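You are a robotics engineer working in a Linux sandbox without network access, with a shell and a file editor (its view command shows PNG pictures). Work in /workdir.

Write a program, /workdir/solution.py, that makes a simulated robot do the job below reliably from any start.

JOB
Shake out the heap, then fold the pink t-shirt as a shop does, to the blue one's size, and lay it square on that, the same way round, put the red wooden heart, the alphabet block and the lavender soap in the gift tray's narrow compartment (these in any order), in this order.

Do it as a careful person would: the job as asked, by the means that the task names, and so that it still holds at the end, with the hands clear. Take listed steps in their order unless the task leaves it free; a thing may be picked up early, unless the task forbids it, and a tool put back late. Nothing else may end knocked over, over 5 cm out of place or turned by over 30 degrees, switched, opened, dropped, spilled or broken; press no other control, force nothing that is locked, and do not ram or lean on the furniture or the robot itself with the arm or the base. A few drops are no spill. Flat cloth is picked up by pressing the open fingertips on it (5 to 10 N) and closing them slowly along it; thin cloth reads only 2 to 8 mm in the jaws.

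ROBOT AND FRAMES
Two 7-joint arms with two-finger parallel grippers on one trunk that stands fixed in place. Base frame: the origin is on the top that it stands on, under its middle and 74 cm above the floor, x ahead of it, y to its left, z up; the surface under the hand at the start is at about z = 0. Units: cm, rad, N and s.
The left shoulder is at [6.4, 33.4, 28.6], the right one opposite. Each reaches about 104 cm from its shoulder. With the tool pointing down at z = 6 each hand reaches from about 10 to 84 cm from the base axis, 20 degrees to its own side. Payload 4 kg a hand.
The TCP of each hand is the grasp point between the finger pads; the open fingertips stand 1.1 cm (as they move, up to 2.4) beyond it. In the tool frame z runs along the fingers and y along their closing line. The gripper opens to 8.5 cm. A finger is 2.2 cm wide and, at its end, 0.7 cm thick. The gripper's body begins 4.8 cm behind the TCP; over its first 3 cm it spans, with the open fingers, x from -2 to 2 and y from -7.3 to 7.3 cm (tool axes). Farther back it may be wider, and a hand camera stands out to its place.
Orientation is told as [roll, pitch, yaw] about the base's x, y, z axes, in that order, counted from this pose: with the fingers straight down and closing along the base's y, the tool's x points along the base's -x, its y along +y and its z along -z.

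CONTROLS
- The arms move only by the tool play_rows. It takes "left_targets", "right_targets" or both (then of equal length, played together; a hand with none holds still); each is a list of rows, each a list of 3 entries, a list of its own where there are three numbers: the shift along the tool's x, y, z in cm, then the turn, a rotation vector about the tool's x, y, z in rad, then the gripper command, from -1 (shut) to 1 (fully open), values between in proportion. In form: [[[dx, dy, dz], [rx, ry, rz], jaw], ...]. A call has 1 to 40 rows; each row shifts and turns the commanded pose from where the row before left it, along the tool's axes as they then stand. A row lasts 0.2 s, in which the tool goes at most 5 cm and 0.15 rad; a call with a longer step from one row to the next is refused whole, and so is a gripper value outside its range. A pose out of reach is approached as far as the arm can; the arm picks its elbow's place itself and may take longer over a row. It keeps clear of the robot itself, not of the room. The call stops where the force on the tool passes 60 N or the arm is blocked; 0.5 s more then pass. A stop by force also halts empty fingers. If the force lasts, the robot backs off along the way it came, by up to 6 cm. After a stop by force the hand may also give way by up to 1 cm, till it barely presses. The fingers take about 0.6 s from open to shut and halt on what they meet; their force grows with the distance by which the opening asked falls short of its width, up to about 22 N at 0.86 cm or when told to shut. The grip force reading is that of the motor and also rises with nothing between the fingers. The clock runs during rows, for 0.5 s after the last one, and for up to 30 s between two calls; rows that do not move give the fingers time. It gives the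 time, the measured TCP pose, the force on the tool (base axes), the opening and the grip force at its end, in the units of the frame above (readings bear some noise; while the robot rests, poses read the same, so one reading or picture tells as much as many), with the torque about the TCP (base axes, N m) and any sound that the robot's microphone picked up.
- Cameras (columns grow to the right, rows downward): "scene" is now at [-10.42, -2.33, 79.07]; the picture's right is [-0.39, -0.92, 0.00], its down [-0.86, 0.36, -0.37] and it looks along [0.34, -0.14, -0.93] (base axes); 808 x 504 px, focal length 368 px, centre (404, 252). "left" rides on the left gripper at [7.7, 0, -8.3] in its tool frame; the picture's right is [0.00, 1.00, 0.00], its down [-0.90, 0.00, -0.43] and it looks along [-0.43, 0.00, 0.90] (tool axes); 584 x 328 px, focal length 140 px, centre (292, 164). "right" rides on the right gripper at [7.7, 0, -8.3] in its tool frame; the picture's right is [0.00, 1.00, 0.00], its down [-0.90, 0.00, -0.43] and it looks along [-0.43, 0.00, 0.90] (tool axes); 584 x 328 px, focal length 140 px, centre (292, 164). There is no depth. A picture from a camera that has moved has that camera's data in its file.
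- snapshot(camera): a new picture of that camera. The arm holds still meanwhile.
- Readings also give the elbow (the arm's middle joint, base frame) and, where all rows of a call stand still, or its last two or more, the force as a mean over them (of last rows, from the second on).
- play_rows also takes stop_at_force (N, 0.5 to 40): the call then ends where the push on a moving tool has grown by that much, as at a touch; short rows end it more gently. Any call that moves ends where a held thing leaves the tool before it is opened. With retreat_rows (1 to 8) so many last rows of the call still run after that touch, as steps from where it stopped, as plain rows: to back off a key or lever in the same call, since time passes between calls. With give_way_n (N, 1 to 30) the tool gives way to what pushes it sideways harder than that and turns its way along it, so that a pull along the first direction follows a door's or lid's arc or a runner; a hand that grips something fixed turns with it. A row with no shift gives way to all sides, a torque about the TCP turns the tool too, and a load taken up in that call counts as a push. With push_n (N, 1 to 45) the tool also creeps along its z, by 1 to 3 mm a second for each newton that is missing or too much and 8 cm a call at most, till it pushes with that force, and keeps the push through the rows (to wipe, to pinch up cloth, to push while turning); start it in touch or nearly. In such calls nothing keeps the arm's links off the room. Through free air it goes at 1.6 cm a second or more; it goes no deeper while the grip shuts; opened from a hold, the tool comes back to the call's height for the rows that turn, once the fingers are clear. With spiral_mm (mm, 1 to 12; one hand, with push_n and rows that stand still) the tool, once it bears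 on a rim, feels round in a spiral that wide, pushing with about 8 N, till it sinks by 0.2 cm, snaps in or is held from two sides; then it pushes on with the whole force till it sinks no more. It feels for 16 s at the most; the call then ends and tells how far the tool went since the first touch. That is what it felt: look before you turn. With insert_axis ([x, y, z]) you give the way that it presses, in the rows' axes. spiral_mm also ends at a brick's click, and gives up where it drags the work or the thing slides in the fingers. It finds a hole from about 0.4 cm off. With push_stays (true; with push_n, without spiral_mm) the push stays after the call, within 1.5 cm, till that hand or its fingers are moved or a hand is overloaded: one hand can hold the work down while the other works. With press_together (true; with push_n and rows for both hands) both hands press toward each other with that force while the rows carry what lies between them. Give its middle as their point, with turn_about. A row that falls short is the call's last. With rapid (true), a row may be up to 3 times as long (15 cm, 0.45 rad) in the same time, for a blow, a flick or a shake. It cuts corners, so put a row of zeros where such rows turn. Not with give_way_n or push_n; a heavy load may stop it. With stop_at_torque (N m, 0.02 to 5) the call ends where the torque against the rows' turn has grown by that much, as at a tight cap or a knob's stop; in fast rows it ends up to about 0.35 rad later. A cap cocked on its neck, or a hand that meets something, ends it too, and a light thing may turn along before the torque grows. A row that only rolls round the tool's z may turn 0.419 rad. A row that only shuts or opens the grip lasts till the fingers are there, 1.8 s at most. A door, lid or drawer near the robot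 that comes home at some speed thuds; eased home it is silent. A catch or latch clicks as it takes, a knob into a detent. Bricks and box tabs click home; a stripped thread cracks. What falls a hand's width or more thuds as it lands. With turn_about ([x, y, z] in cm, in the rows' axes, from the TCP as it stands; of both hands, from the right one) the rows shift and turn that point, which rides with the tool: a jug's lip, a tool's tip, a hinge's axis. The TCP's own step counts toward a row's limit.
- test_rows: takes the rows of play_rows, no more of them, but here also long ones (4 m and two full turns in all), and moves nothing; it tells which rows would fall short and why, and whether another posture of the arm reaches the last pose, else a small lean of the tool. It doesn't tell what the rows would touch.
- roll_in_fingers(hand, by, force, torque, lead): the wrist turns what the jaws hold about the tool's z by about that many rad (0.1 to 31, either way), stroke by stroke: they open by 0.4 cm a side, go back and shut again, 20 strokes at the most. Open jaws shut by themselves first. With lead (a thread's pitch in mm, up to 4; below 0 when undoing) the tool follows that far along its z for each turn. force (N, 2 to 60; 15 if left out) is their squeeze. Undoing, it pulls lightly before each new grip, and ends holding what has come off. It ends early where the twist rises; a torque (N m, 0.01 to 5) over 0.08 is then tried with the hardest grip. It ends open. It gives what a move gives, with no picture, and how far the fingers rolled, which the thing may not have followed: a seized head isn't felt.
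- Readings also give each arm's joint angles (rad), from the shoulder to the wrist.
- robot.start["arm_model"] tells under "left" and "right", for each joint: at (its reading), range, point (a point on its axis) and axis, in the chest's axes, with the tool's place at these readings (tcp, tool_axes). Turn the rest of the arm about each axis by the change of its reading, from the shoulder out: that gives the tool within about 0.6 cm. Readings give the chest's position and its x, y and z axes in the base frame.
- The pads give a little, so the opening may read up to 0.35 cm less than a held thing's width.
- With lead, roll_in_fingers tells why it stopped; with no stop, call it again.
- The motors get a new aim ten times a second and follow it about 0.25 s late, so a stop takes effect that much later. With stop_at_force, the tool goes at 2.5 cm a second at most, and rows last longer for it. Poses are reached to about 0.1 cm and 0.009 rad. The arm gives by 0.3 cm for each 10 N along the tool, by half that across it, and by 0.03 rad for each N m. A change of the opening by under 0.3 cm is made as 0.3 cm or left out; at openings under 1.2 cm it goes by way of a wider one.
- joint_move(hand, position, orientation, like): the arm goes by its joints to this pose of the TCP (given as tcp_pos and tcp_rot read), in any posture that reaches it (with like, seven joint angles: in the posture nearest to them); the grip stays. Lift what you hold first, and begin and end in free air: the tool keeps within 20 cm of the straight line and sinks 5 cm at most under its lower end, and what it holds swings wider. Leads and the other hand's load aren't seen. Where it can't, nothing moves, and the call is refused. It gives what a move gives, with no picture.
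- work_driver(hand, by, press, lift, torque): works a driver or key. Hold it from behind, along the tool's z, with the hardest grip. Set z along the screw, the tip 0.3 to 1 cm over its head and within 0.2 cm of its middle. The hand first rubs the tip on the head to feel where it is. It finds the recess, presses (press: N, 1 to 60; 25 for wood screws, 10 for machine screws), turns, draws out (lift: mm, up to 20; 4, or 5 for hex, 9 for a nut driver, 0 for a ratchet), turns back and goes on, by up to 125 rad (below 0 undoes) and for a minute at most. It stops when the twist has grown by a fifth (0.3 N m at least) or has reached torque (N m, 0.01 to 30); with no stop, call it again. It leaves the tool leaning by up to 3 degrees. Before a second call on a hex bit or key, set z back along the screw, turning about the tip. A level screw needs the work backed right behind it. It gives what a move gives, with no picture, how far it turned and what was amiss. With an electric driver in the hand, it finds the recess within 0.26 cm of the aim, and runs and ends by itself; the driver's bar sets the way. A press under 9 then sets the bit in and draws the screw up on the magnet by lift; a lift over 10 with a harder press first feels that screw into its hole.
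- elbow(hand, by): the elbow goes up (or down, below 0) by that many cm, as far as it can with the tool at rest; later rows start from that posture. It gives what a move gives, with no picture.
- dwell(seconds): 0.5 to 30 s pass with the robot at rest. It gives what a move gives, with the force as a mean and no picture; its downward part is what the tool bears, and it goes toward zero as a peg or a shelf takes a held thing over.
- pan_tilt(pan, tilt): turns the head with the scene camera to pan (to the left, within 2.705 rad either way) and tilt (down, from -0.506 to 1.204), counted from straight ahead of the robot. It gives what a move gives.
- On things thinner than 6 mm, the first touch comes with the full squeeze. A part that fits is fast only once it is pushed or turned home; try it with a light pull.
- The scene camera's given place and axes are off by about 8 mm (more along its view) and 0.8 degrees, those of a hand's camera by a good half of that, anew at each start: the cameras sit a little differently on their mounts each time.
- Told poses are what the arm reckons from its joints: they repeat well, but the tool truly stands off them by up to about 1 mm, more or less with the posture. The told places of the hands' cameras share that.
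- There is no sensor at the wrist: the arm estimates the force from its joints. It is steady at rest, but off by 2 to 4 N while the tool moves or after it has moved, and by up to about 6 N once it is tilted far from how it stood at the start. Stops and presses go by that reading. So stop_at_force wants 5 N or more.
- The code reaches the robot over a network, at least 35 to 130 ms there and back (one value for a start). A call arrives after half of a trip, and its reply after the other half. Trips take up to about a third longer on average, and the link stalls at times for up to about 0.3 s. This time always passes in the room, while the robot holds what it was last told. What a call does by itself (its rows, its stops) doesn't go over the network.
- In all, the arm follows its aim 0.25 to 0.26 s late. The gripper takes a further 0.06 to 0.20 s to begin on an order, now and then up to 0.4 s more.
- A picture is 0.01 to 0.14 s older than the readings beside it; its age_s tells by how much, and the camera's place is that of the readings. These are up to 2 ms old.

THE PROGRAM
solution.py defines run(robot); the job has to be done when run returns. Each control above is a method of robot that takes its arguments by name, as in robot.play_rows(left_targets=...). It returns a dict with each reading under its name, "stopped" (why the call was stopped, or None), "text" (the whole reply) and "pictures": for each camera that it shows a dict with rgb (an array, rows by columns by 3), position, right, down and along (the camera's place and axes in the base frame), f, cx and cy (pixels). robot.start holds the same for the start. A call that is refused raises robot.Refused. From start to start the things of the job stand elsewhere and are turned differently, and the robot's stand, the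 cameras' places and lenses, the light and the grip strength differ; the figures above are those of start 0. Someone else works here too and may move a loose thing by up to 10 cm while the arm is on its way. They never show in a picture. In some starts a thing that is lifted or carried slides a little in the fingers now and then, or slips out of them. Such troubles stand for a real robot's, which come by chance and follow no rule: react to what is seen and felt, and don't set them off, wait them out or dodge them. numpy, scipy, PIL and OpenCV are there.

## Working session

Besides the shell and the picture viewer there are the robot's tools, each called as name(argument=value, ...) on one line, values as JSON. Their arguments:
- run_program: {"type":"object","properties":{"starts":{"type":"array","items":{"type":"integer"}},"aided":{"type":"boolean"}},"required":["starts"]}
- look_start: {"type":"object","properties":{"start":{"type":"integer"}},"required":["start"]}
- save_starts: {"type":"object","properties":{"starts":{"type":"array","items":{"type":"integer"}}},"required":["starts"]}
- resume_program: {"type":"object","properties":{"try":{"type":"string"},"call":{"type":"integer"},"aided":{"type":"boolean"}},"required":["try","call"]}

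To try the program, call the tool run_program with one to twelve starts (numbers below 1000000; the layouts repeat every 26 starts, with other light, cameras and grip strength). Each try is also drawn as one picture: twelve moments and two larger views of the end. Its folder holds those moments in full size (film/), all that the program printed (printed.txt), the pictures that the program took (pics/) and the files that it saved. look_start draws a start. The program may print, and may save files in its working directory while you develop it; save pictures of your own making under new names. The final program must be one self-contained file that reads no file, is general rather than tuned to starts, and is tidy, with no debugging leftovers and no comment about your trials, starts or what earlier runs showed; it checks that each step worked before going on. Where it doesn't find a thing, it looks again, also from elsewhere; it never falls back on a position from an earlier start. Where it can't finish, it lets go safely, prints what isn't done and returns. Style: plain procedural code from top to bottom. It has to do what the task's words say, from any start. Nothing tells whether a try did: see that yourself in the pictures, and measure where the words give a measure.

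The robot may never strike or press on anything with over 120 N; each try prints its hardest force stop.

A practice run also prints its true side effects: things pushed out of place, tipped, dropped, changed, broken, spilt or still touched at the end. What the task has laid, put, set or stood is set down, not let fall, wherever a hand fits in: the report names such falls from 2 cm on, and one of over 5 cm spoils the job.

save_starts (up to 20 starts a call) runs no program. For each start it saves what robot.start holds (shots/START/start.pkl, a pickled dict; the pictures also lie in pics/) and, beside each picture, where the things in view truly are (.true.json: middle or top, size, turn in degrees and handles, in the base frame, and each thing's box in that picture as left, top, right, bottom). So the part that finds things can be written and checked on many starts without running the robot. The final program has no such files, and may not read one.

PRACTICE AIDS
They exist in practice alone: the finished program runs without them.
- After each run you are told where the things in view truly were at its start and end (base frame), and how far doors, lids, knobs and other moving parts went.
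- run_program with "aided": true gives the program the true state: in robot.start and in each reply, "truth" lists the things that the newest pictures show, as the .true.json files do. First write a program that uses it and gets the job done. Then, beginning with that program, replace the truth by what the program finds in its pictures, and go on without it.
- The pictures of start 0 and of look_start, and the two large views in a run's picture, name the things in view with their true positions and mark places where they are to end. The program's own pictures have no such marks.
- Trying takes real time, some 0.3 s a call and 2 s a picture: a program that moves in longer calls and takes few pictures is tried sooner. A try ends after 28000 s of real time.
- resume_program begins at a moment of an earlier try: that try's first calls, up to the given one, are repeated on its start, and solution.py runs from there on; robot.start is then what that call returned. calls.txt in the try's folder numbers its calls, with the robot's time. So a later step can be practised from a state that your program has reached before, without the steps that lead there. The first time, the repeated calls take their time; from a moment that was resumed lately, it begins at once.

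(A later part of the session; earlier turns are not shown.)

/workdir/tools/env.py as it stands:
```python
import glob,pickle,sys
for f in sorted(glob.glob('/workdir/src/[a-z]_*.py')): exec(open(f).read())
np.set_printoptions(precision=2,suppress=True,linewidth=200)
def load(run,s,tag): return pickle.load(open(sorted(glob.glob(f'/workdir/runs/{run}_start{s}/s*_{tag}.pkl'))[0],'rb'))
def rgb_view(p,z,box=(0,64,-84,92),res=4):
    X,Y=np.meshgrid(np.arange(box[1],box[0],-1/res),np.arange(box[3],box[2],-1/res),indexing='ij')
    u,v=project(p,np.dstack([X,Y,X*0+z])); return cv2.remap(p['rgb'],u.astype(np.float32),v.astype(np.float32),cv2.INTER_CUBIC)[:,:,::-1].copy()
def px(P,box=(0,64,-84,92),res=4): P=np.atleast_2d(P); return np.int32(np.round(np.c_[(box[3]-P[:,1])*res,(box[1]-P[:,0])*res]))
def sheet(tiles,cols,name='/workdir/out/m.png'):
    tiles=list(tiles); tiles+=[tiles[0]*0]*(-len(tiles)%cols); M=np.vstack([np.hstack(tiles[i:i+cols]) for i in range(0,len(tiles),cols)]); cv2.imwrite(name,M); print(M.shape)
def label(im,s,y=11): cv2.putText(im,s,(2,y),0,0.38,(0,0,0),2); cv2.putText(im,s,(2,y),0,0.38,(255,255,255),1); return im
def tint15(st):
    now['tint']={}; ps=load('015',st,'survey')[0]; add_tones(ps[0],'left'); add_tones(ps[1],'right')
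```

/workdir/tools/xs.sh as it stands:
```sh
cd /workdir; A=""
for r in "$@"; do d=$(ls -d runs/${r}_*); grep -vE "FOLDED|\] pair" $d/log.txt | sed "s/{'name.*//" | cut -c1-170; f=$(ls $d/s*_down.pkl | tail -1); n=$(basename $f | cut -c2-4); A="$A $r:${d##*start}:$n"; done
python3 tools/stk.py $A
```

run_program(starts=[104,107,110,112,114,117,118,121,122,125,128,129], aided=true)

```text
start 104: the program ran to its end; ended at 488 s after 257 calls; force stops 0; side effects: none; picture: runs/037_start104/film.png
truly, at the start (base frame, cm): pink baby t-shirt middle [16.9, -55.7, 3.4], its own corners (two of the hem, then the upper outer ends) [[21.4, -51.5, 0.2], [18.5, -53.4, 0.2], [8.5, -51.1, 0.6], [21.1, -64.6, 0.1]], the middle of its top edge [9.2, -60.6, 0.8], 23% lying open; red wooden heart middle [50.1, -32.4, 1.7], turned 88.0 degrees; gift tray's narrow compartment top [23.6, 22.1, 0.5], turned 91.0 degrees; alphabet block middle [42.4, -32.2, 2.6], turned 94.0 degrees; lavender soap middle [34.8, -32.0, 1.9], turned 83.0 degrees; small green board middle [42.4, -32.2, 0.4], turned 88.0 degrees; folded blue baby t-shirt middle [39.7, 22.5, 3.5], turned 92.0 degrees; folded yellow baby t-shirt middle [39.1, 22.5, 1.5], turned 91.0 degrees
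truly, at the end (base frame, cm): pink baby t-shirt middle [40.5, 23.3, 5.6], its own corners (two of the hem, then the upper outer ends) [[30.1, 16.0, 5.3], [31.7, 28.9, 5.4], [41.3, 20.8, 5.4], [39.9, 27.0, 5.7]], the middle of its top edge [32.1, 24.4, 5.3], 30% lying open; red wooden heart middle [23.9, 15.5, 1.4], turned 2.0 degrees; gift tray's narrow compartment top [23.6, 22.1, 0.5], turned 91.0 degrees; alphabet block middle [23.7, 28.5, 2.3], turned 92.0 degrees; lavender soap middle [23.8, 22.0, 1.6], turned 1.0 degrees; folded blue baby t-shirt middle [39.7, 22.6, 3.5], turned 91.0 degrees; folded yellow baby t-shirt middle [39.1, 22.5, 1.5], turned 91.0 degrees; white gift tray middle [35.4, 22.3, 1.3], turned 91.0 degrees; small green board middle [42.6, -32.1, 0.4], turned 89.0 degrees
clock 488

start 107: the program ran to its end; ended at 950 s after 495 calls; force stops 0; side effects: gift board was pushed out of place; picture: runs/037_start107/film.png
truly, at the start (base frame, cm): pink baby t-shirt middle [30.0, -42.6, 3.4], its own corners (two of the hem, then the upper outer ends) [[33.2, -37.4, 0.2], [31.0, -40.0, 0.2], [20.7, -40.5, 0.6], [36.5, -50.0, 0.1]], the middle of its top edge [23.9, -49.4, 0.8], 23% lying open; red wooden heart middle [32.8, -21.0, 1.7], turned -91.0 degrees; gift tray's narrow compartment top [24.2, 34.3, 0.5], turned 110.0 degrees; alphabet block middle [40.5, -21.2, 2.6], turned -85.0 degrees; lavender soap middle [48.1, -21.3, 1.9], turned -96.0 degrees; small green board middle [40.5, -21.2, 0.4], turned -91.0 degrees
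truly, at the end (base frame, cm): pink baby t-shirt middle [35.7, -2.3, 0.6], its own corners (two of the hem, then the upper outer ends) [[21.7, -17.4, 0.2], [21.5, 4.7, 0.2], [33.8, 15.4, 0.1], [49.2, -18.9, 0.2]], the middle of its top edge [49.9, 2.9, 0.7], 87% lying open; red wooden heart middle [20.3, -35.6, 1.7], turned -91.0 degrees; gift tray's narrow compartment top [24.3, 34.3, 0.5], turned 110.0 degrees; alphabet block middle [28.1, -35.8, 2.6], turned -85.0 degrees; lavender soap middle [35.6, -36.0, 1.9], turned -96.0 degrees; small green board middle [28.0, -35.9, 0.4], turned -91.0 degrees; folded blue baby t-shirt middle [39.4, 39.9, 3.5], turned 110.0 degrees; folded yellow baby t-shirt middle [38.9, 39.3, 1.5], turned 109.0 degrees; white gift tray middle [35.4, 38.3, 1.3], turned 110.0 degrees
Not done: folding the pink shirt and laying it on the blue one (time ran out before the shirt lay flat)
The job is not finished: cap
clock 950

start 110: the program ran to its end; ended at 965 s after 487 calls; force stops 1, the hardest at 60 N; side effects: gift board was pushed out of place; picture: runs/037_start110/film.png
truly, at the start (base frame, cm): pink baby t-shirt middle [16.3, -46.7, 3.4], its own corners (two of the hem, then the upper outer ends) [[20.5, -42.2, 0.2], [17.8, -44.3, 0.2], [7.7, -42.7, 0.6], [21.2, -55.3, 0.1]], the middle of its top edge [9.0, -52.1, 0.8], 23% lying open; red wooden heart middle [43.0, -26.1, 1.7], turned -161.0 degrees; gift tray's narrow compartment top [22.8, 32.6, 0.5], turned 98.0 degrees; alphabet block middle [45.5, -33.4, 2.6], turned -155.0 degrees; lavender soap middle [48.0, -40.6, 1.9], turned -166.0 degrees; small green board middle [45.5, -33.4, 0.4], turned -161.0 degrees
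truly, at the end (base frame, cm): pink baby t-shirt middle [29.6, 0.1, 0.8], its own corners (two of the hem, then the upper outer ends) [[24.3, -21.8, 1.5], [39.3, -5.1, 0.8], [24.5, 17.5, 1.0], [42.0, -6.3, 0.6]], the middle of its top edge [30.6, 11.7, 0.2], 45% lying open; red wooden heart middle [30.4, -36.5, 1.7], turned -161.0 degrees; gift tray's narrow compartment top [22.8, 32.6, 0.5], turned 98.0 degrees; alphabet block middle [32.9, -43.8, 2.6], turned -155.0 degrees; lavender soap middle [35.3, -51.0, 1.9], turned -166.0 degrees; white gift tray middle [34.5, 34.2, 1.3], turned 98.0 degrees; folded blue baby t-shirt middle [38.8, 35.0, 3.5], turned 98.0 degrees; small green board middle [32.9, -43.9, 0.4], turned -161.0 degrees; folded yellow baby t-shirt middle [38.2, 34.4, 1.5], turned 98.0 degrees
Not done: folding the pink shirt and laying it on the blue one (stopped in row 2 (right hand): the force on the tool passed its limit at 60 N (the readings are from after the stop); the commanded pose is now the measured one)
The job is not finished: cap
clock 965

start 112: the program ran to its end; ended at 854 s after 454 calls; force stops 0; side effects: none; picture: runs/037_start112/film.png
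truly, at the start (base frame, cm): pink baby t-shirt middle [19.3, -21.9, 3.4], its own corners (two of the hem, then the upper outer ends) [[24.2, -18.2, 0.2], [21.1, -19.8, 0.2], [11.4, -16.4, 0.6], [22.6, -31.1, 0.1]], the middle of its top edge [11.1, -25.9, 0.8], 24% lying open; red wooden heart middle [47.0, -15.8, 1.7], turned 19.0 degrees; gift tray's narrow compartment top [26.7, 53.0, 0.5], turned 82.0 degrees; alphabet block middle [44.4, -8.5, 2.6], turned 25.0 degrees; lavender soap middle [41.9, -1.3, 1.9], turned 14.0 degrees; small green board middle [44.4, -8.5, 0.4], turned 19.0 degrees
truly, at the end (base frame, cm): pink baby t-shirt middle [42.5, 50.8, 6.1], its own corners (two of the hem, then the upper outer ends) [[33.9, 47.1, 4.7], [37.2, 56.3, 6.3], [41.4, 54.4, 6.5], [37.6, 45.7, 6.3]], the middle of its top edge [34.6, 51.8, 4.9], 27% lying open; red wooden heart middle [25.8, 46.4, 1.4], turned 12.0 degrees; gift tray's narrow compartment top [26.7, 53.0, 0.5], turned 82.0 degrees; alphabet block middle [27.5, 59.3, 2.3], turned 83.0 degrees; lavender soap middle [25.5, 53.1, 1.6], turned -7.0 degrees; small green board middle [43.8, -8.4, 0.4], turned 19.0 degrees; folded blue baby t-shirt middle [42.7, 50.9, 3.5], turned 82.0 degrees; folded yellow baby t-shirt middle [42.3, 51.6, 1.5], turned 82.0 degrees; white gift tray middle [38.4, 51.4, 1.3], turned 82.0 degrees
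clock 854

start 114: the program ran to its end; ended at 812 s after 413 calls; force stops 0; side effects: none; picture: runs/037_start114/film.png
truly, at the start (base frame, cm): pink baby t-shirt middle [28.3, -46.7, 3.4], its own corners (two of the hem, then the upper outer ends) [[33.6, -43.7, 0.2], [30.4, -44.9, 0.2], [21.2, -40.3, 0.6], [30.4, -56.4, 0.1]], the middle of its top edge [19.7, -49.7, 0.8], 23% lying open; red wooden heart middle [33.8, -18.1, 1.7], turned 138.0 degrees; gift tray's narrow compartment top [22.1, 30.0, 0.5], turned 81.0 degrees; alphabet block middle [28.6, -23.8, 2.6], turned 144.0 degrees; lavender soap middle [23.5, -29.5, 1.9], turned 133.0 degrees; folded blue baby t-shirt middle [38.0, 27.7, 3.5], turned 81.0 degrees; small green board middle [28.6, -23.8, 0.4], turned 138.0 degrees
truly, at the end (base frame, cm): pink baby t-shirt middle [38.6, 27.2, 5.8], its own corners (two of the hem, then the upper outer ends) [[29.4, 22.2, 4.9], [31.9, 32.6, 5.2], [37.0, 22.3, 5.5], [37.1, 30.5, 6.7]], the middle of its top edge [30.5, 28.6, 5.6], 28% lying open; red wooden heart middle [21.4, 24.0, 1.4], turned 130.0 degrees; gift tray's narrow compartment top [22.1, 30.0, 0.5], turned 81.0 degrees; alphabet block middle [23.4, 36.1, 2.3], turned 81.0 degrees; lavender soap middle [22.2, 29.8, 1.6], turned 171.0 degrees; folded blue baby t-shirt middle [38.0, 27.7, 3.5], turned 81.0 degrees; folded yellow baby t-shirt middle [37.6, 28.4, 1.5], turned 81.0 degrees; white gift tray middle [33.7, 28.2, 1.3], turned 81.0 degrees; small green board middle [29.1, -23.9, 0.4], turned 138.0 degrees
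clock 812

start 117: the program ran to its end; ended at 716 s after 403 calls; force stops 0; side effects: none; picture: runs/037_start117/film.png
truly, at the start (base frame, cm): pink baby t-shirt middle [23.9, -51.8, 3.4], its own corners (two of the hem, then the upper outer ends) [[29.7, -49.7, 0.2], [26.3, -50.4, 0.2], [17.9, -44.4, 0.6], [24.5, -61.7, 0.1]], the middle of its top edge [15.0, -53.4, 0.8], 23% lying open; red wooden heart middle [36.0, -25.7, 1.7], turned -162.0 degrees; gift tray's narrow compartment top [26.8, 16.3, 0.5], turned 97.0 degrees; alphabet block middle [38.4, -33.1, 2.6], turned -156.0 degrees; lavender soap middle [40.8, -40.3, 1.9], turned -167.0 degrees; small green board middle [38.4, -33.1, 0.4], turned -162.0 degrees; folded blue baby t-shirt middle [42.7, 18.4, 3.5], turned 97.0 degrees; folded yellow baby t-shirt middle [42.1, 17.9, 1.5], turned 97.0 degrees; white gift tray middle [38.5, 17.7, 1.3], turned 97.0 degrees
truly, at the end (base frame, cm): pink baby t-shirt middle [43.3, 18.4, 5.7], its own corners (two of the hem, then the upper outer ends) [[34.0, 11.0, 5.2], [35.9, 23.3, 5.2], [40.4, 15.3, 5.6], [41.7, 23.3, 6.2]], the middle of its top edge [34.9, 15.9, 5.2], 29% lying open; red wooden heart middle [27.7, 9.8, 1.4], turned -173.0 degrees; gift tray's narrow compartment top [26.8, 16.3, 0.5], turned 97.0 degrees; alphabet block middle [25.8, 22.4, 2.3], turned -173.0 degrees; lavender soap middle [26.6, 16.0, 1.6], turned -173.0 degrees; folded blue baby t-shirt middle [42.7, 18.4, 3.5], turned 97.0 degrees; folded yellow baby t-shirt middle [42.2, 17.9, 1.5], turned 97.0 degrees; white gift tray middle [38.5, 17.7, 1.3], turned 97.0 degrees; small green board middle [38.9, -33.1, 0.4], turned -161.0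 degrees
clock 716

start 118: the program ran to its end; ended at 1183 s after 623 calls; force stops 0; side effects: none; picture: runs/037_start118/film.png
truly, at the start (base frame, cm): pink baby t-shirt middle [28.0, -30.2, 3.4], its own corners (two of the hem, then the upper outer ends) [[33.1, -26.7, 0.2], [29.9, -28.1, 0.2], [20.4, -24.4, 0.6], [30.9, -39.5, 0.1]], the middle of its top edge [19.7, -33.9, 0.8], 23% lying open; red wooden heart middle [34.6, -9.9, 1.7], turned 98.0 degrees; gift tray's narrow compartment top [26.3, 48.5, 0.5], turned 112.0 degrees; alphabet block middle [26.9, -10.9, 2.6], turned 104.0 degrees; lavender soap middle [19.4, -11.9, 1.9], turned 93.0 degrees; small green board middle [26.9, -10.9, 0.4], turned 98.0 degrees
truly, at the end (base frame, cm): pink baby t-shirt middle [42.4, 54.9, 5.9], its own corners (two of the hem, then the upper outer ends) [[36.5, 45.1, 5.4], [32.9, 57.4, 5.4], [41.3, 58.9, 5.3], [41.3, 50.5, 5.5]], the middle of its top edge [34.9, 52.0, 4.9], 28% lying open; red wooden heart middle [28.7, 42.5, 1.4], turned -157.0 degrees; gift tray's narrow compartment top [26.4, 48.5, 0.5], turned 112.0 degrees; alphabet block middle [24.3, 54.6, 2.3], turned -159.0 degrees; lavender soap middle [26.3, 48.4, 1.6], turned -158.0 degrees; small green board middle [27.0, -11.5, 0.4], turned 98.0 degrees; folded blue baby t-shirt middle [41.3, 54.6, 3.5], turned 112.0 degrees
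clock 1183

start 121: the program ran to its end; ended at 412 s after 223 calls; force stops 0; side effects: none; picture: runs/037_start121/film.png
truly, at the start (base frame, cm): pink baby t-shirt middle [34.6, 5.7, 3.4], its own corners (two of the hem, then the upper outer ends) [[30.7, 10.4, 0.2], [32.4, 7.4, 0.2], [29.5, -2.3, 0.6], [43.6, 9.4, 0.1]], the middle of its top edge [38.9, -2.3, 0.8], 23% lying open; red wooden heart middle [40.9, -12.0, 1.7], turned 120.0 degrees; gift tray's narrow compartment top [23.9, 33.2, 0.5], turned 107.0 degrees; alphabet block middle [34.2, -15.9, 2.6], turned 126.0 degrees; lavender soap middle [27.6, -19.7, 1.9], turned 115.0 degrees; small green board middle [34.2, -15.9, 0.4], turned 120.0 degrees
truly, at the end (base frame, cm): pink baby t-shirt middle [39.2, 38.1, 5.7], its own corners (two of the hem, then the upper outer ends) [[33.2, 28.7, 5.5], [29.3, 40.5, 5.7], [38.9, 34.5, 5.4], [35.6, 40.3, 5.6]], the middle of its top edge [31.2, 35.7, 5.8], 29% lying open; red wooden heart middle [26.7, 27.0, 1.4], turned 47.0 degrees; gift tray's narrow compartment top [23.9, 33.2, 0.5], turned 107.0 degrees; alphabet block middle [22.0, 39.2, 2.3], turned 107.0 degrees; lavender soap middle [24.1, 33.3, 1.6], turned 16.0 degrees; folded blue baby t-shirt middle [39.3, 38.1, 3.5], turned 107.0 degrees; folded yellow baby t-shirt middle [38.9, 37.4, 1.5], turned 106.0 degrees; small green board middle [33.8, -15.9, 0.4], turned 120.0 degrees; white gift tray middle [35.2, 36.7, 1.3], turned 107.0 degrees
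clock 412

start 122: the program ran to its end; ended at 817 s after 413 calls; force stops 0; side effects: none; picture: runs/037_start122/film.png
truly, at the start (base frame, cm): pink baby t-shirt middle [34.6, 10.7, 3.4], its own corners (two of the hem, then the upper outer ends) [[30.7, 15.4, 0.2], [32.4, 12.4, 0.2], [29.5, 2.7, 0.6], [43.6, 14.4, 0.1]], the middle of its top edge [38.9, 2.7, 0.8], 23% lying open; red wooden heart middle [45.7, -18.2, 1.7], turned 86.0 degrees; gift tray's narrow compartment top [23.9, 46.1, 0.5], turned 108.0 degrees; alphabet block middle [37.9, -17.7, 2.6], turned 92.0 degrees; lavender soap middle [30.4, -17.2, 1.9], turned 81.0 degrees; small green board middle [37.9, -17.7, 0.4], turned 86.0 degrees
truly, at the end (base frame, cm): pink baby t-shirt middle [39.4, 51.7, 6.0], its own corners (two of the hem, then the upper outer ends) [[33.0, 44.1, 5.2], [32.5, 53.8, 5.7], [39.0, 47.4, 6.0], [36.5, 53.7, 6.5]], the middle of its top edge [31.5, 48.8, 4.7], 26% lying open; red wooden heart middle [25.9, 39.9, 1.4], turned -163.0 degrees; gift tray's narrow compartment top [23.9, 46.1, 0.5], turned 108.0 degrees; alphabet block middle [21.7, 52.1, 2.3], turned -162.0 degrees; lavender soap middle [24.1, 46.2, 1.6], turned -161.0 degrees; small green board middle [38.1, -18.1, 0.4], turned 87.0 degrees; folded blue baby t-shirt middle [39.2, 51.2, 3.5], turned 108.0 degrees; folded yellow baby t-shirt middle [38.8, 50.6, 1.5], turned 108.0 degrees; white gift tray middle [35.2, 49.8, 1.3], turned 108.0 degrees
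clock 817

start 125: the program ran to its end; ended at 970 s after 504 calls; force stops 0; side effects: none; picture: runs/037_start125/film.png
truly, at the start (base frame, cm): pink baby t-shirt middle [16.8, -55.9, 3.4], its own corners (two of the hem, then the upper outer ends) [[22.7, -54.1, 0.2], [19.2, -54.6, 0.2], [11.2, -48.2, 0.6], [16.8, -65.8, 0.1]], the middle of its top edge [7.7, -57.0, 0.8], 23% lying open; red wooden heart middle [30.1, -25.3, 1.7], turned -126.0 degrees; gift tray's narrow compartment top [21.2, 20.9, 0.5], turned 85.0 degrees; alphabet block middle [36.4, -29.8, 2.6], turned -120.0 degrees; lavender soap middle [42.6, -34.2, 1.9], turned -131.0 degrees; small green board middle [36.4, -29.8, 0.4], turned -126.0 degrees; folded blue baby t-shirt middle [37.3, 19.8, 3.5], turned 86.0 degrees; folded yellow baby t-shirt middle [36.9, 20.2, 1.5], turned 85.0 degrees
truly, at the end (base frame, cm): pink baby t-shirt middle [37.2, 19.7, 5.7], its own corners (two of the hem, then the upper outer ends) [[28.2, 14.1, 4.4], [29.9, 27.0, 5.2], [34.2, 16.6, 5.1], [36.9, 25.1, 6.3]], the middle of its top edge [28.7, 20.5, 4.9], 29% lying open; red wooden heart middle [20.7, 14.8, 1.4], turned -132.0 degrees; gift tray's narrow compartment top [21.2, 20.9, 0.5], turned 85.0 degrees; alphabet block middle [22.1, 27.3, 2.3], turned -95.0 degrees; lavender soap middle [21.5, 20.8, 1.6], turned 175.0 degrees; folded blue baby t-shirt middle [37.3, 19.8, 3.5], turned 86.0 degrees; folded yellow baby t-shirt middle [36.9, 20.2, 1.5], turned 85.0 degrees; small green board middle [37.0, -29.9, 0.4], turned -126.0 degrees; white gift tray middle [33.0, 20.0, 1.3], turned 85.0 degrees
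clock 970

start 128: the program ran to its end; ended at 779 s after 417 calls; force stops 0; side effects: none; picture: runs/037_start128/film.png
truly, at the start (base frame, cm): pink baby t-shirt middle [36.3, 1.5, 3.0], its own corners (two of the hem, then the upper outer ends) [[37.8, -1.3, 0.1], [31.5, -3.8, 0.2], [28.6, -1.9, 0.1], [42.5, 6.8, 0.2]], the middle of its top edge [32.7, 0.3, 3.4], 22% lying open; red wooden heart middle [35.0, -26.4, 1.7], turned 92.0 degrees; gift tray's narrow compartment top [24.1, 28.6, 0.5], turned 111.0 degrees; alphabet block middle [27.2, -26.6, 2.6], turned 98.0 degrees; lavender soap middle [19.6, -26.8, 1.9], turned 87.0 degrees; small green board middle [27.2, -26.6, 0.4], turned 92.0 degrees
truly, at the end (base frame, cm): pink baby t-shirt middle [38.9, 34.2, 5.7], its own corners (two of the hem, then the upper outer ends) [[33.6, 26.7, 5.3], [29.1, 35.9, 5.2], [37.0, 30.1, 5.0], [35.5, 37.4, 5.9]], the middle of its top edge [31.1, 30.8, 4.8], 29% lying open; red wooden heart middle [26.2, 22.0, 1.4], turned -20.0 degrees; gift tray's narrow compartment top [24.1, 28.6, 0.5], turned 111.0 degrees; alphabet block middle [21.6, 34.4, 2.3], turned 111.0 degrees; lavender soap middle [24.5, 28.2, 1.6], turned -158.0 degrees; folded blue baby t-shirt middle [39.1, 34.6, 3.5], turned 112.0 degrees; folded yellow baby t-shirt middle [38.7, 33.9, 1.5], turned 111.0 degrees; white gift tray middle [35.1, 32.8, 1.3], turned 111.0 degrees; small green board middle [27.2, -26.7, 0.4], turned 92.0 degrees
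clock 779

start 129: the program ran to its end; ended at 796 s after 406 calls; force stops 0; side effects: none; picture: runs/037_start129/film.png
truly, at the start (base frame, cm): pink baby t-shirt middle [29.7, 10.4, 3.0], its own corners (two of the hem, then the upper outer ends) [[28.2, 13.3, 0.1], [34.5, 15.8, 0.2], [37.4, 13.9, 0.1], [23.5, 5.2, 0.1]], the middle of its top edge [33.3, 11.7, 3.4], 22% lying open; red wooden heart middle [19.1, -18.7, 1.7], turned -85.0 degrees; gift tray's narrow compartment top [21.8, 42.8, 0.5], turned 111.0 degrees; alphabet block middle [26.9, -18.0, 2.6], turned -79.0 degrees; lavender soap middle [34.4, -17.4, 1.9], turned -90.0 degrees; small green board middle [26.9, -18.0, 0.4], turned -85.0 degrees
truly, at the end (base frame, cm): pink baby t-shirt middle [37.7, 48.8, 5.8], its own corners (two of the hem, then the upper outer ends) [[31.1, 41.1, 6.0], [28.8, 50.5, 6.5], [36.6, 44.1, 5.5], [34.5, 51.3, 6.3]], the middle of its top edge [29.8, 44.8, 6.0], 28% lying open; red wooden heart middle [24.5, 36.9, 1.4], turned 21.0 degrees; gift tray's narrow compartment top [21.8, 42.8, 0.5], turned 111.0 degrees; alphabet block middle [20.2, 48.7, 2.3], turned 21.0 degrees; lavender soap middle [22.1, 42.9, 1.6], turned 22.0 degrees; small green board middle [26.8, -18.2, 0.4], turned -86.0 degrees; folded blue baby t-shirt middle [36.8, 48.6, 3.5], turned 111.0 degrees; folded yellow baby t-shirt middle [36.4, 48.0, 1.5], turned 110.0 degrees; white gift tray middle [32.8, 46.9, 1.3], turned 111.0 degrees
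clock 796
```

```bash
cd /workdir; for d in runs/037_*; do echo "== ${d##*start}"; grep -E "FOLDED|STACKED|TROUBLE|STOP|SHORT|RECOVER" $d/log.txt | sed "s/{'name.*//; s/TROUBLE folding the pink/T/; s/FOLDED \[[^]]*\]/F/; s/open.*//" | cut -c1-150; done; A=$(grep -H STACKED runs/037_*/log.txt | sed -E 's/runs\/037_start([0-9]+)\/log.txt:\[([0-9]+).*/037:\1:\2/'); python3 tools/stp.py $A
```

```text
== 104
[166 308] F [16.2 34.8] 0.94 11.52 
[176 328] F [17. 18.] 0.93 5.18 
[190 354] STACKED beyond [ 0.1 -0.5  1.3  0.5] fill 0.9 out 0.5 print 7.69 collar [-2.  -2.8] 0.08 pleats 0.0 
== 107
[141 270] F [16.  34.4] 0.94 10.83 
[151 289] F [15.8 17.5] 0.93 8.85 
[165 318] STACKED beyond [1.9 0.3 0.3 0.4] fill 0.82 out 1.15 print 8.5 collar [-0.2 -2.5] 0.1 pleats 0.0 
[165 318] T the pink shirt does not lie square on the blue one
[311 605] F [16.2 34.5] 0.93 9.23 
[321 625] F [16.7 18. ] 0.87 8.66 
[335 653] STACKED beyond [ 1.6  0.1  0.5 -0.2] fill 0.85 out 0.61 print 7.31 collar [ 2.5 -2.2] 0.09 pleats 0.0 
[335 653] T the pink shirt does not lie square on the blue one
[491 945] T time ran out before the shirt lay flat
== 110
[252 484] F [14.8 33.7] 0.93 9.63 
[262 510] F [15.1 16.9] 0.95 4.13 
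[276 540] STACKED beyond [-0.3 -1.3  0.5  1. ] fill 0.9 out 0.58 print 10.94 collar [-1.2 -4.5] 0.03 pleats 0.0 
[276 540] T the pink shirt's collar is not in the middle
[403 797] F [15.1 33.8] 0.95 8.34 
[413 819] F [15.3 16.7] 0.96 6.05 
[427 848] STACKED beyond [ 1.9 -2.   1.   1.1] fill 0.86 out 0.72 print 10.62 collar [-4.5 -3.5] 0.03 pleats 0.0 
[427 848] T the pink shirt does not lie square on the blue one
[483 958] STOP stopped in row 2 (right hand): the force on the tool passed its limit at 60 N (the readings are from after the stop); the commanded pos
[483 958] SHORT 8.62 [('left', array([22.3, 20.2, 65.2]), [0.69, 0.52, -0.02, 2.45, 0.04, 0.18, -0.97], array([25.9, 16. ,  1. ])), ('right', array([ 
[483 958] T stopped in row 2 (right hand): the force on the tool passed its limit at 60 N (the readings are from after the stop); the commanded pose i
== 112
[163 302] F [15.8 34. ] 0.94 9.38 
[173 322] F [15.7 17.5] 0.92 7.08 
[187 350] STACKED beyond [ 1.7 -1.   0.2  0.7] fill 0.84 out 0.97 print 11.38 collar [-0.2 -4.2] 0.07 pleats 0.62 
[187 350] T the pink shirt does not lie square on the blue one
[349 654] F [15.  33.8] 0.95 8.77 
[359 674] F [15.2 16.5] 0.97 6.17 
[373 704] STACKED beyond [ 0.2 -1.1 -0.6  0.4] fill 0.9 out 0.79 print 12.75 collar [ 0.8 -4.5] 0.09 pleats 0.0 
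== 114
[158 319] F [16.3 34.5] 0.93 10.01 
[168 338] F [16.2 18.3] 0.88 7.99 
[182 366] STACKED beyond [ 1.3 -0.3  1.1 -0.3] fill 0.86 out 1.19 print 7.88 collar [-0.8 -4.2] 0.08 pleats 0.0 
[182 366] T the pink shirt does not lie square on the blue one
[312 607] F [15.9 34.3] 0.92 11.94 
[322 628] F [15.9 18. ] 0.93 4.16 
[336 656] STACKED beyond [ 0.9 -0.3 -0.1  0.1] fill 0.89 out 0.78 print 8.25 collar [ 0.2 -3.5] 0.11 pleats 0.0 
== 117
[235 445] F [15.2 34.3] 0.94 9.69 
[245 465] F [15.5 18. ] 0.91 5.35 
[259 491] STACKED beyond [-0.1 -0.4  0.4  0.5] fill 0.89 out 0.47 print 8.5 collar [ 1.5 -3.2] 0.12 pleats 0.0 
[265 499] TROUBLE putting the boar the board is not in sight
[275 509] TROUBLE putting the boar the board is not in sight
[285 519] TROUBLE putting the boar the board is not in sight
[295 529] TROUBLE putting the boar the board is not in sight
[354 635] STOP stopped in row 21 (right hand): the held thing left the tool; the commanded pose is now the measured one
[354 635] SHORT 15.86 [('left', array([11.9, 33.8, 70.2]), [-0.04, 0.14, 0.19, 1.66, -0.03, 1.35, 0.24], array([42. , 40.1, 30. ])), ('right', array([
[354 635] TROUBLE putting the soap stopped in row 21 (right hand): the held thing left the tool; the commanded pose is now the measured one
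== 118
[155 298] F [15.6 34.2] 0.92 8.96 
[165 318] F [16.  17.8] 0.92 5.91 
[179 348] STACKED beyond [ 1.8  1.   1.3 -1.3] fill 0.81 out 1.17 print 5.44 collar [ 3.  -0.8] 0.11 pleats 0.56 
[179 348] T the pink shirt does not lie square on the blue one
[296 569] SHORT 38.34 [('left', array([-1.2, 12.8, 64.8]), [1.96, 0.52, 1.24, 2.28, -0.71, 0.81, -0.32], array([20.7,  6.9,  9.6])), ('right', array([
[296 569] T a hand fell short by 38 cm
[298 572] SHORT 6.07 [('left', array([-0.7, 13.4, 65.2]), [1.94, 0.5, 1.22, 2.27, -0.68, 0.82, -0.26], array([20.7,  6.9,  9.9])), ('right', array([20
[298 572] RECOVER failed a hand fell short by 6 cm
[479 918] F [15.  34.4] 0.91 7.81 
[489 943] F [14.8 17.5] 0.97 4.42 
[503 972] STACKED beyond [ 0.5  0.2  0.2 -0.8] fill 0.86 out 1.04 print 8.38 collar [-0.2 -2.5] 0.12 pleats 0.0 
[544 1055] STOP stopped in row 13 (left hand): the held thing left the tool; the commanded pose is now the measured one
[544 1055] SHORT 32.61 [('left', array([23.9, 27.7, 66.3]), [0.32, 0.47, -0.43, 2.38, 0.52, 0.37, -0.88], array([27.8, 16.1,  3.9])), ('right', array(
[544 1055] TROUBLE putting the soap stopped in row 13 (left hand): the held thing left the tool; the commanded pose is now the measured one
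[590 1134] STOP stopped in row 19 (left hand): the held thing left the tool; the commanded pose is now the measured one
[590 1134] SHORT 12.34 [('left', array([23. , 35.1, 67. ]), [-0.09, 0.42, -0.2, 2.4, 0.24, 0.33, -0.59], array([32.9, 31.1,  4. ])), ('right', array([
[590 1134] TROUBLE putting the hear stopped in row 19 (left hand): the held thing left the tool; the commanded pose is now the measured one
== 121
[132 236] F [16.1 33.7] 0.96 9.73 
[142 256] F [16.1 17.4] 0.92 8.34 
[156 282] STACKED beyond [ 0.4 -0.6  0.6  0.8] fill 0.9 out 0.48 print 8.06 collar [-0.2 -4. ] 0.09 pleats 0.0 
== 122
[169 318] F [15.8 33.8] 0.94 11.61 
[179 339] F [15.8 17. ] 0.95 4.32 
[193 370] STACKED beyond [ 2.  -0.2  0.1  0.9] fill 0.81 out 0.63 print 7.69 collar [ 1.8 -3.8] 0.12 pleats 0.0 
[193 370] T the pink shirt does not lie square on the blue one
[322 621] F [15.  33.8] 0.95 9.33 
[332 641] F [15.2 17. ] 0.91 6.63 
[346 672] STACKED beyond [-0.7 -0.8  0.1  0.2] fill 0.91 out 0.76 print 7.94 collar [-0.5 -4. ] 0.12 pleats 0.0 
== 125
[197 380] F [15.6 33.3] 0.92 8.51 
[207 401] F [15.5 17.3] 0.96 5.62 
[221 430] STACKED beyond [ 0.1 -1.   1.6  0.8] fill 0.88 out 0.68 print 7.44 collar [-1.  -4.2] 0.08 pleats 0.0 
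[221 430] T the pink shirt does not lie square on the blue one
[403 771] F [15.2 34.2] 0.93 11.57 
[413 792] F [15.2 17.8] 0.88 7.65 
[427 820] STACKED beyond [ 0.8 -1.1  0.1  1.2] fill 0.87 out 0.72 print 7.62 collar [ 0.5 -4. ] 0.08 pleats 0.0 
== 128
[276 517] F [15.5 33.7] 0.94 9.71 
[286 537] F [15.5 17. ] 0.95 4.24 
[300 566] STACKED beyond [ 0.5 -1.1  0.2  1. ] fill 0.89 out 0.51 print 9.94 collar [ 0.5 -3.8] 0.08 pleats 0.0 
[359 685] STOP stopped in row 13 (right hand): the held thing left the tool; the commanded pose is now the measured one
[359 685] SHORT 21.74 [('left', array([15.2, 34.4, 69.6]), [-0.09, 0.22, 0.43, 1.57, -0.09, 1.38, 0.53], array([42. , 49.4, 30. ])), ('right', array([
[359 685] TROUBLE putting the hear stopped in row 13 (right hand): the held thing left the tool; the commanded pose is now the measured one
[384 723] STOP stopped in row 4 (right hand): the held thing left the tool; the commanded pose is now the measured one
[384 723] SHORT 21.03 [('left', array([15.3, 34.3, 69.6]), [-0.08, 0.22, 0.44, 1.57, -0.09, 1.38, 0.53], array([42. , 49.3, 30. ])), ('right', array([
[384 723] TROUBLE putting the hear stopped in row 4 (right hand): the held thing left the tool; the commanded pose is now the measured one
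== 129
[182 347] F [16.1 34.4] 0.93 10.08 
[194 366] T a pinch took no cloth
[315 598] F [15.2 33.8] 0.96 10.35 
[325 620] F [15.3 17.3] 0.97 4.92 
[339 651] STACKED beyond [ 0.7 -0.2  0.5  0.7] fill 0.86 out 0.68 print 7.06 collar [ 0.8 -2.5] 0.1 pleats 0.0 
037:104:190 [-3.1  4.1] [-3.4  4.4] [-6.5  6.3] [-0.8 -2. ]
037:107:165 [-4.8  2.7] [-4.3  3.7] [-6.4  8.9] [-0.2 -0.3]
037:107:335 [-4.4  3.9] [-3.7  5.1] [-7.4  7.4] [0.5 1.8]
037:110:276 [-3.   0.7] [-1.5  1.7] [-5.6  3.5] [-0.9 -0.9]
037:110:427 [-2.5  3.4] [-2.8  3.7] [-7.3  7.2] [ 0.3 -1. ]
037:112:187 [-3.1  3.9] [-4.2  3.2] [-4.4  8. ] [-0.4 -0.4]
037:112:373 [-2.5  3. ] [-3.3  2.5] [-4.6  5. ] [-0.2  0.2]
037:114:182 [-3.   3.1] [-3.9  3.8] [-6.3  8. ] [ 0.8 -0.4]
037:114:336 [-3.7  4.5] [-2.9  5.3] [-3.9  6.8] [-0.5  0.3]
037:117:259 [-2.1  2.8] [-2.2  3.1] [-5.7  6.3] [1.6 1.5]
037:118:179 [-7.4  2. ] [-7.4  3.8] [-8.3  6.8] [0.7 2.8]
037:118:503 [-3.   2.3] [-3.4  2.5] [-5.7  7. ] [-0.2  0. ]
037:121:156 [-3.4  4.3] [-4.3  3.1] [-5.2  7.2] [ 0.2 -0.1]
037:122:193 [-3.6  2.8] [-4.4  2.6] [-4.9  9.1] [0.  0.7]
037:122:346 [-4.3  2.8] [-3.2  3.2] [-4.5  4.8] [ 0.7 -0.1]
037:125:221 [-3.3  3.6] [-3.8  3.2] [-8.2  6. ] [-1.1 -1.1]
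037:125:427 [-2.9  3.3] [-3.5  3.5] [-6.7  6.3] [-0.5 -0.1]
037:128:300 [-2.9  3.5] [-3.8  3. ] [-5.   5.3] [0.5 0.5]
037:129:339 [-2.1  4.2] [-3.2  3.1] [-4.6  5. ] [-0.1  1. ]
[-3.4  3.2 -3.6  3.4 -5.9  6.6  0.   0.1] [1.2 0.9 1.1 0.9 1.3 1.4 0.7 1.1]
(1248, 1664, 3)
```

View /workdir/out/m.png

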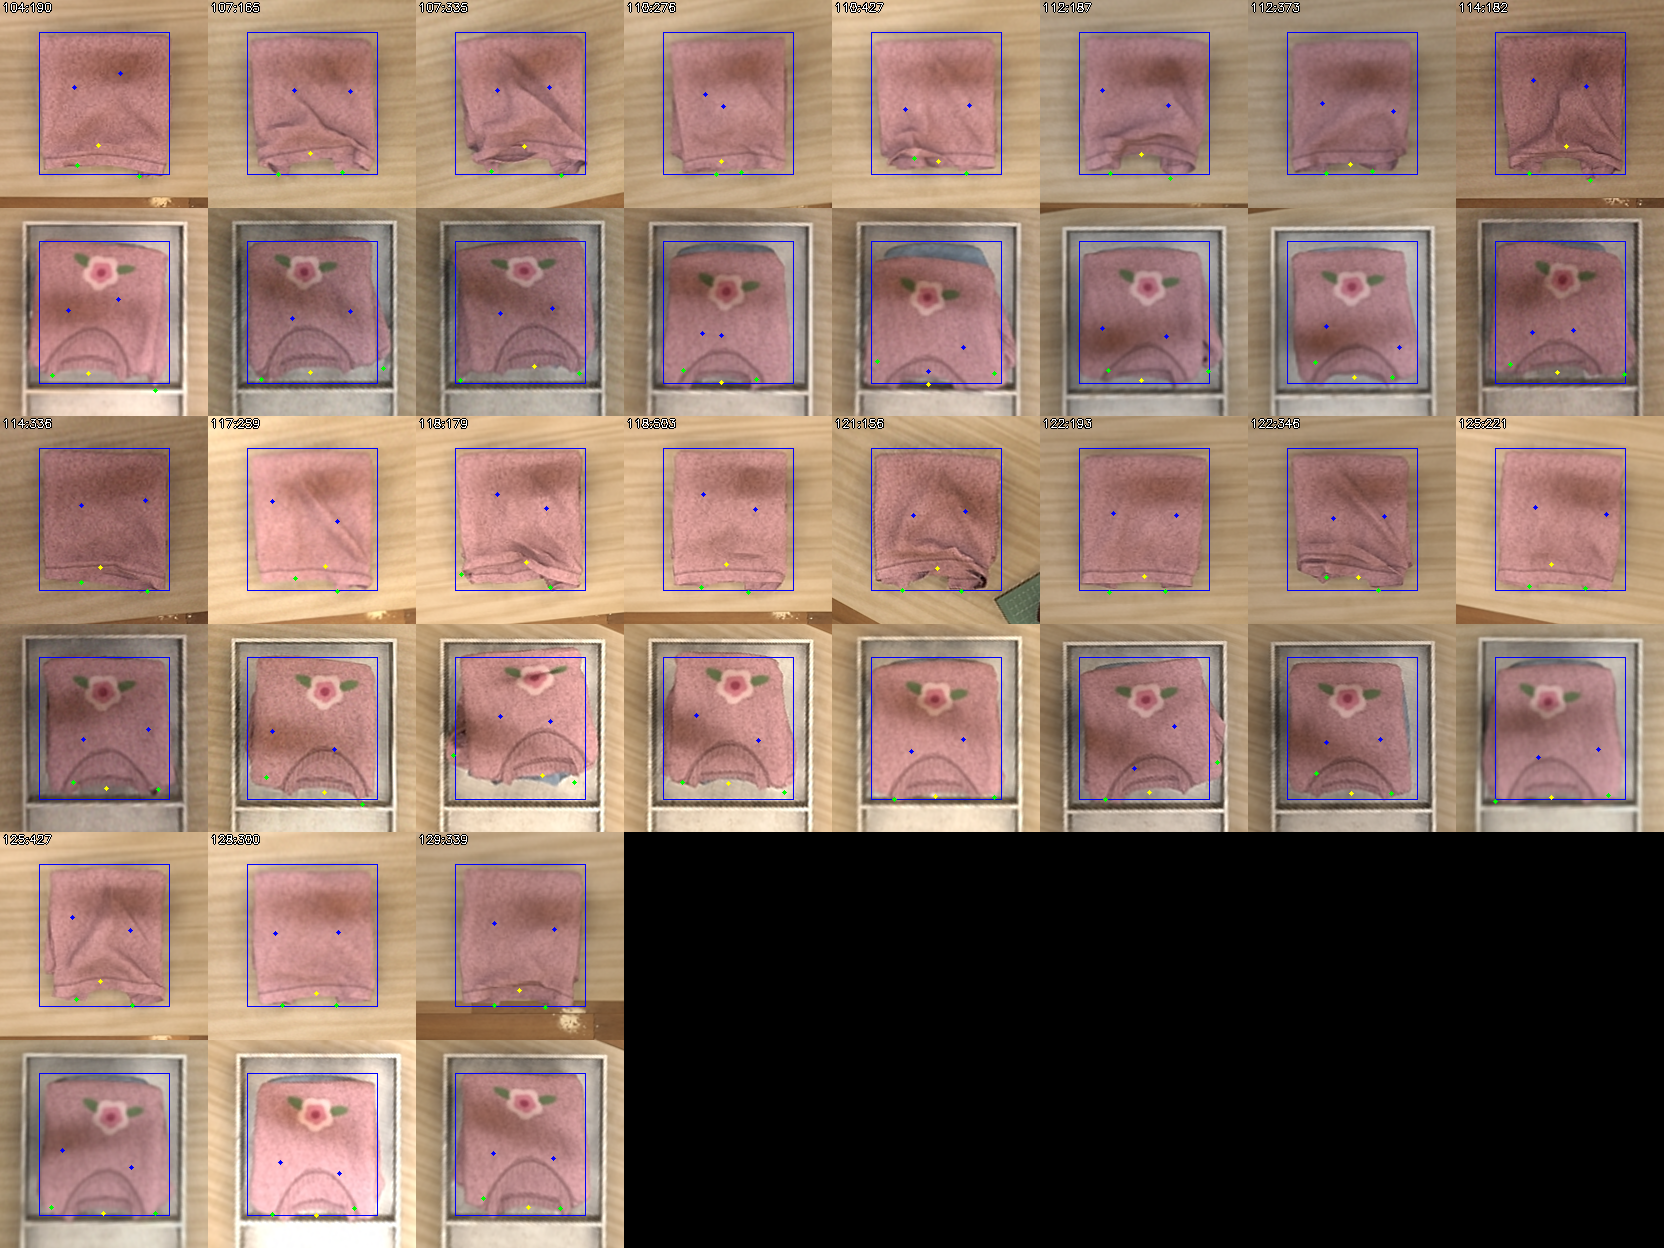

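```bash
cd /workdir; awk -F'[[ ]' '$2>=468 && $2<=487' runs/037_start110/log.txt | cut -c1-420; echo; awk -F'[[ ]' '$2>=275 && $2<=312' runs/037_start118/log.txt | cut -c1-520; echo; awk -F'[[ ]' '$2>=259 && $2<=320' runs/037_start117/log.txt | cut -c1-200; grep -E "stops|map|place|board" runs/037_start117/log.txt | head -8 | cut -c1-200; cat src/i_board.py
```

```text
[471 938] pinched tilt [-0.7] l:[31.7  8.6  1.5] F[-0.3  0.8  0. ] o0.37 j3 -0.07 r:[ 47.8 -23.4   6. ] F[-1.4  0.8  0.8] o0.25 j3 -0.39
[480 950] span 42.54 8.3
[483 958] STOP stopped in row 2 (right hand): the force on the tool passed its limit at 60 N (the readings are from after the stop); the commanded pose is now the measured one
[483 958] SHORT 8.62 [('left', array([22.3, 20.2, 65.2]), [0.69, 0.52, -0.02, 2.45, 0.04, 0.18, -0.97], array([25.9, 16. ,  1. ])), ('right', array([ 29.1, -32.9,  63.7]), [0.03, 0.59, -0.34, 2.44, 0.28, 0.38, -1.03], array([ 23.4, -25.1,   0.9]))] clock: 958.0
[483 958] TROUBLE folding the pink stopped in row 2 (right hand): the force on the tool passed its limit at 60 N (the readings are from after the stop); the commanded pose is now the measured one
[483 958] at l:[25.9 16.   1. ] F[0.3 1.3 0.8] o1.21 j3 -0.02 r:[ 23.4 -25.1   0.9] F[-1.4  2.3  0.7] o1.21 j3 -0.34

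[275 527] pinched tilt [0.2 0.4] l:[46.4 -1.3  1.1] F[-0.1  0.6 -1.1] o0.28 j3 -1.04 r:[24.4 -0.7  1.4] F[-0.4 -0.2 -1.1] o0.28 j3 0.23
[282 536] span 26.44 8.3
[287 550] STATE area 915 body 0.39 hem 0.30 face 1 [19.5  8.3  0.1] open 0.95 top 1.6
[287 550] ready? miss 0.39 rough 3.16 sleeves -21.28 20.11 corner 1.08 neck [-0.5 30.7] leeway 0.0
[287 550] pair 0.07 [21.4 -4.   1.   3.2  0.   0.   0. ] [ 45.  -10.3   1.    3.2   0.    0.    0. ] tilt 0.0
[293 558] pinched tilt [-0.2  0.3] l:[21.3 -1.7  1.3] F[-0.7  0.9  2.9] o0.36 j3 -0.41 r:[44.7 -7.9  1.2] F[-0.5 -0.7 -1.4] o0.28 j3 0.46
[294 565] turned l:[21.   3.5  1.2] F[-0.8  0.1 -0.8] o0.36 j3 0.81 r:[43.4 13.   1.2] F[-0.2 -1.6  1.2] o0.28 j3 0.49
[296 569] SHORT 38.34 [('left', array([-1.2, 12.8, 64.8]), [1.96, 0.52, 1.24, 2.28, -0.71, 0.81, -0.32], array([20.7,  6.9,  9.6])), ('right', array([20. , -2.8, 54.4]), [1.16, 0.9, 0.53, 1.06, -0.43, 1.28, -0.61], array([43. , 16.4, 11.7]))] clock: 569.2
[296 569] TROUBLE folding the pink a hand fell short by 38 cm
[296 569] at l:[20.7  6.9  9.6] F[-0.1 -0.8  0.4] o1.76 j3 1.24 r:[43.  16.4 11.7] F[-0.2 -1.3 -0.9] o1.76 j3 0.53
[298 572] SHORT 6.07 [('left', array([-0.7, 13.4, 65.2]), [1.94, 0.5, 1.22, 2.27, -0.68, 0.82, -0.26], array([20.7,  6.9,  9.9])), ('right', array([20. , -2.8, 54.3]), [1.16, 0.9, 0.53, 1.06, -0.43, 1.28, -0.61], array([43. , 16.4, 11.6]))] clock: 572.4
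[298 572] RECOVER failed a hand fell short by 6 cm
[304 587] STATE area 715 body 1.07 hem 0.91 face 1 [50.4 16.6 -3. ] open 0.74 top 2.1
[304 587] GUESS none
[310 599] pinched tilt [0.9] l:[42.1 28.2 30. ] F[ 0.7 -0.9 -0.1] o4.0 j3 -0.01 r:[20.5  2.8  1.4] F[-0.3 -0.1 -2.8] o0.36 j3 -0.50

[259 491] STACKED beyond [-0.1 -0.4  0.4  0.5] fill 0.89 out 0.47 print 8.5 collar [ 1.5 -3.2] 0.12 pleats 0.0 {'name': 'pink baby t-shirt', 'centre': [43.3, 18.4, 5.7], 'corners': [[51.1, 12.0, 5.6],
[265 499] TROUBLE putting the boar the board is not in sight
[265 499] at l:[42.  15.  30.1] F[ 1.9  1.  -0.4] o4.0 j3 -0.04 r:[ 31.9 -56.5  38. ] F[-0.3 -0.5  0.5] o8.53 j3 -0.47
[275 509] TROUBLE putting the boar the board is not in sight
[275 509] at l:[42.  15.  30.1] F[ 1.7 -1.5 -0.1] o4.0 j3 -0.03 r:[ 31.9 -56.7  38. ] F[-0.5 -1.3  0. ] o8.53 j3 -0.50
[285 519] TROUBLE putting the boar the board is not in sight
[285 519] at l:[42. 15. 30.] F[ 1.8  0.5 -0.6] o4.05 j3 -0.04 r:[ 31.8 -56.6  38. ] F[ 0.5 -1.3 -0.5] o8.53 j3 -0.50
[295 529] TROUBLE putting the boar the board is not in sight
[295 529] at l:[42. 15. 30.] F[ 0.4  0.7 -0.3] o4.0 j3 -0.04 r:[ 31.9 -56.5  38.1] F[-0.9 -1.4  0.4] o8.53 j3 -0.49
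[305 539] board [ 25.1 -56.6   1.9] {'name': 'small green board', 'centre': [24.7, -56.9, 0.4], 'size': [10.0, 26.0, 0.8], 'yaw': -161.0, 'tilt': 0, 'foot_top_z': [0.0, 0.8]}
[309 551] pushed l:[42. 15. 30.] F[ 0.9 -0.8 -0.4] o4.0 j3 -0.04 r:[ 38.8 -52.1   0.2] F[-1.2 -1.4 -1. ] o3.0 j3 -0.21
[313 555] board [ 44.9 -50.2   1.9] {'name': 'small green board', 'centre': [44.7, -50.3, 0.4], 'size': [10.0, 26.0, 0.8], 'yaw': -162.0, 'tilt': 0, 'foot_top_z': [0.0, 0.8]}
[315 556] board [ 44.9 -50.1   1.9] {'name': 'small green board', 'centre': [44.7, -50.3, 0.4], 'size': [10.0, 26.0, 0.8], 'yaw': -162.0, 'tilt': 0, 'foot_top_z': [0.0, 0.8]}
[319 567] pushed l:[41.9 15.  30. ] F[ 1.  -1.4 -1.2] o4.0 j3 -0.04 r:[ 43.6 -46.3   0.2] F[-0.4 -2.  -0.3] o2.95 j3 0.05
[15 24] map [43.3 18.5  0.1] [ 39.  -33.1   1.9] [ 23.6 -53.5]
[29 63] stops [array([ 44.6, -50.2]), array([ 24.7, -56.8])]
[31 67] board [ 38.8 -33.1   1.9] {'name': 'small green board', 'centre': [38.4, -33.1, 0.4], 'size': [10.0, 26.0, 0.8], 'yaw': -162.0, 'tilt': 0, 'foot_top_z': [0.0, 0.8]}
[39 84] board [ 44.5 -50.1   1.9] {'name': 'small green board', 'centre': [44.3, -50.3, 0.4], 'size': [10.0, 26.0, 0.8], 'yaw': -162.0, 'tilt': 0, 'foot_top_z': [0.0, 0.8]}
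[41 85] board [ 44.5 -50.1   1.9] {'name': 'small green board', 'centre': [44.3, -50.3, 0.4], 'size': [10.0, 26.0, 0.8], 'yaw': -162.0, 'tilt': 0, 'foot_top_z': [0.0, 0.8]}
[53 103] board [ 25.  -56.6   1.9] {'name': 'small green board', 'centre': [24.7, -56.9, 0.4], 'size': [10.0, 26.0, 0.8], 'yaw': -161.0, 'tilt': 0, 'foot_top_z': [0.0, 0.8]}
[53 103] place [ 20.4 -19.    0. ] 0.01
[265 499] TROUBLE putting the boar the board is not in sight
# ---------------------------------------------------------------- making room

WORK_WIDTH = 52.0  # wanted between the tray and the board


def way_for_board():
    """The board's middles after one push along an axis and after another, which best clear the table beside the tray."""
    board, body = now["board"], filled(CORNERS * BOARD / 2)
    room = distance_from(now["off_table"] | (GRID[..., 0] < NEAR_LIMIT - 1))
    least = min(at_places(room, from_frame(body, board)).min(), 2.0) - 0.3
    best = np.inf, []
    for end, axis in itertools.product(itertools.product(np.arange(-24, 25, 3.0), repeat=2), np.eye(2)):
        stops = np.array([(0, 0), end * axis, end])
        points = from_frame(body + np.linspace(stops[:2], stops[1:], 6).reshape(-1, 1, 2), board)
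        if at_places(room, points).min() >= least:
            pushes = [(stops[k], stops[k + 1]) for k in (0, 1) if (stops[k] != stops[k + 1]).any()]
            fingers = [from_frame(a + unit(a - b) * (BOARD / 2 + 3), board) for push in pushes for a, b in (push, push[::-1])]
            cramp = max([0] + [25.5 - np.linalg.norm(finger - SHOULDER["right"][:2]) for finger in fingers])
            cost = (max(points[-1, :, 1].max() - tray_edge() + WORK_WIDTH, 0)
                    + 0.15 * np.abs(end).sum() + len(pushes) + 0.3 * cramp)
            if cost < best[0]:
                best = cost, [from_frame(stop, board) for _, stop in pushes]
    return best[1]


def look_at_board():
    for z in (22, 30, 38):
        board = find_board(hover(now["board"][:2], z))
        if board is not None:
            now["board"] = np.r_[board[:2], now["board"][2] + wrap(board[2] - now["board"][2], np.pi)]
            log('board', now["board"], true('green board'))  #dbg
            return now["board"]
    raise Trouble("the board is not in sight")


def push_board(goal):
    """Push the board by its edges, along the axes it had at the start, till its middle is at a place."""
    map_heights((tray_of(now["pile"]), TRAY + 2, PILE_TOP + 4))
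    for _ in range(5):
        frame = np.r_[look_at_board()[:2], now["board_home"][2]]
        offset = to_frame(goal, frame)
        if abs(offset).max() < 1.5:
            return
        way = np.sign(offset) * np.eye(2)[abs(offset).argmax()]
        start, end = from_frame([-way * (BOARD / 2 + 2.6), way * (abs(offset) - BOARD / 2 - 1.1)], frame)
        aims = easiest([{side: [aim_at(place, 1, bearing(end - start) + np.pi / 2) for place in (start, end)]}
                        for side in SIDE])[1]
        (side, (aim, _)), = aims.items()
        step_aside(OTHER[side], start, end)
        move({side: [rise(side, 10), to(start, 10, aim[3], (0, 0), 3.0), to(z=5.5)]})
        if lower(side) < 0.45:
            move({side: [to(end, 0)]}, step=1.2)
            hands('pushed')  #dbg
            move({side: [to(end + unit(start - end), rows=2)]})
            now["board"] = np.r_[from_frame(way * abs(offset), frame), frame[2]]
        move({side: [to(z=10)]})
    raise Trouble("the board does not go where it is pushed")


def choose_work_place():
    """Choose where the shirt is to lie for folding."""
    map_table()
    now["middle"] = np.array([38.0, np.clip(tray_edge() - WORK_WIDTH / 2, -12, 12)])
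    now["place"], cost = free_place(SHIRT[SHIRT[:, 1] < 30], around(0, 0.4), FOLD_PINCHES)
    now["middle"] = from_frame([0, 15], now["place"])
    log('place', now['place'], cost)  #dbg
```

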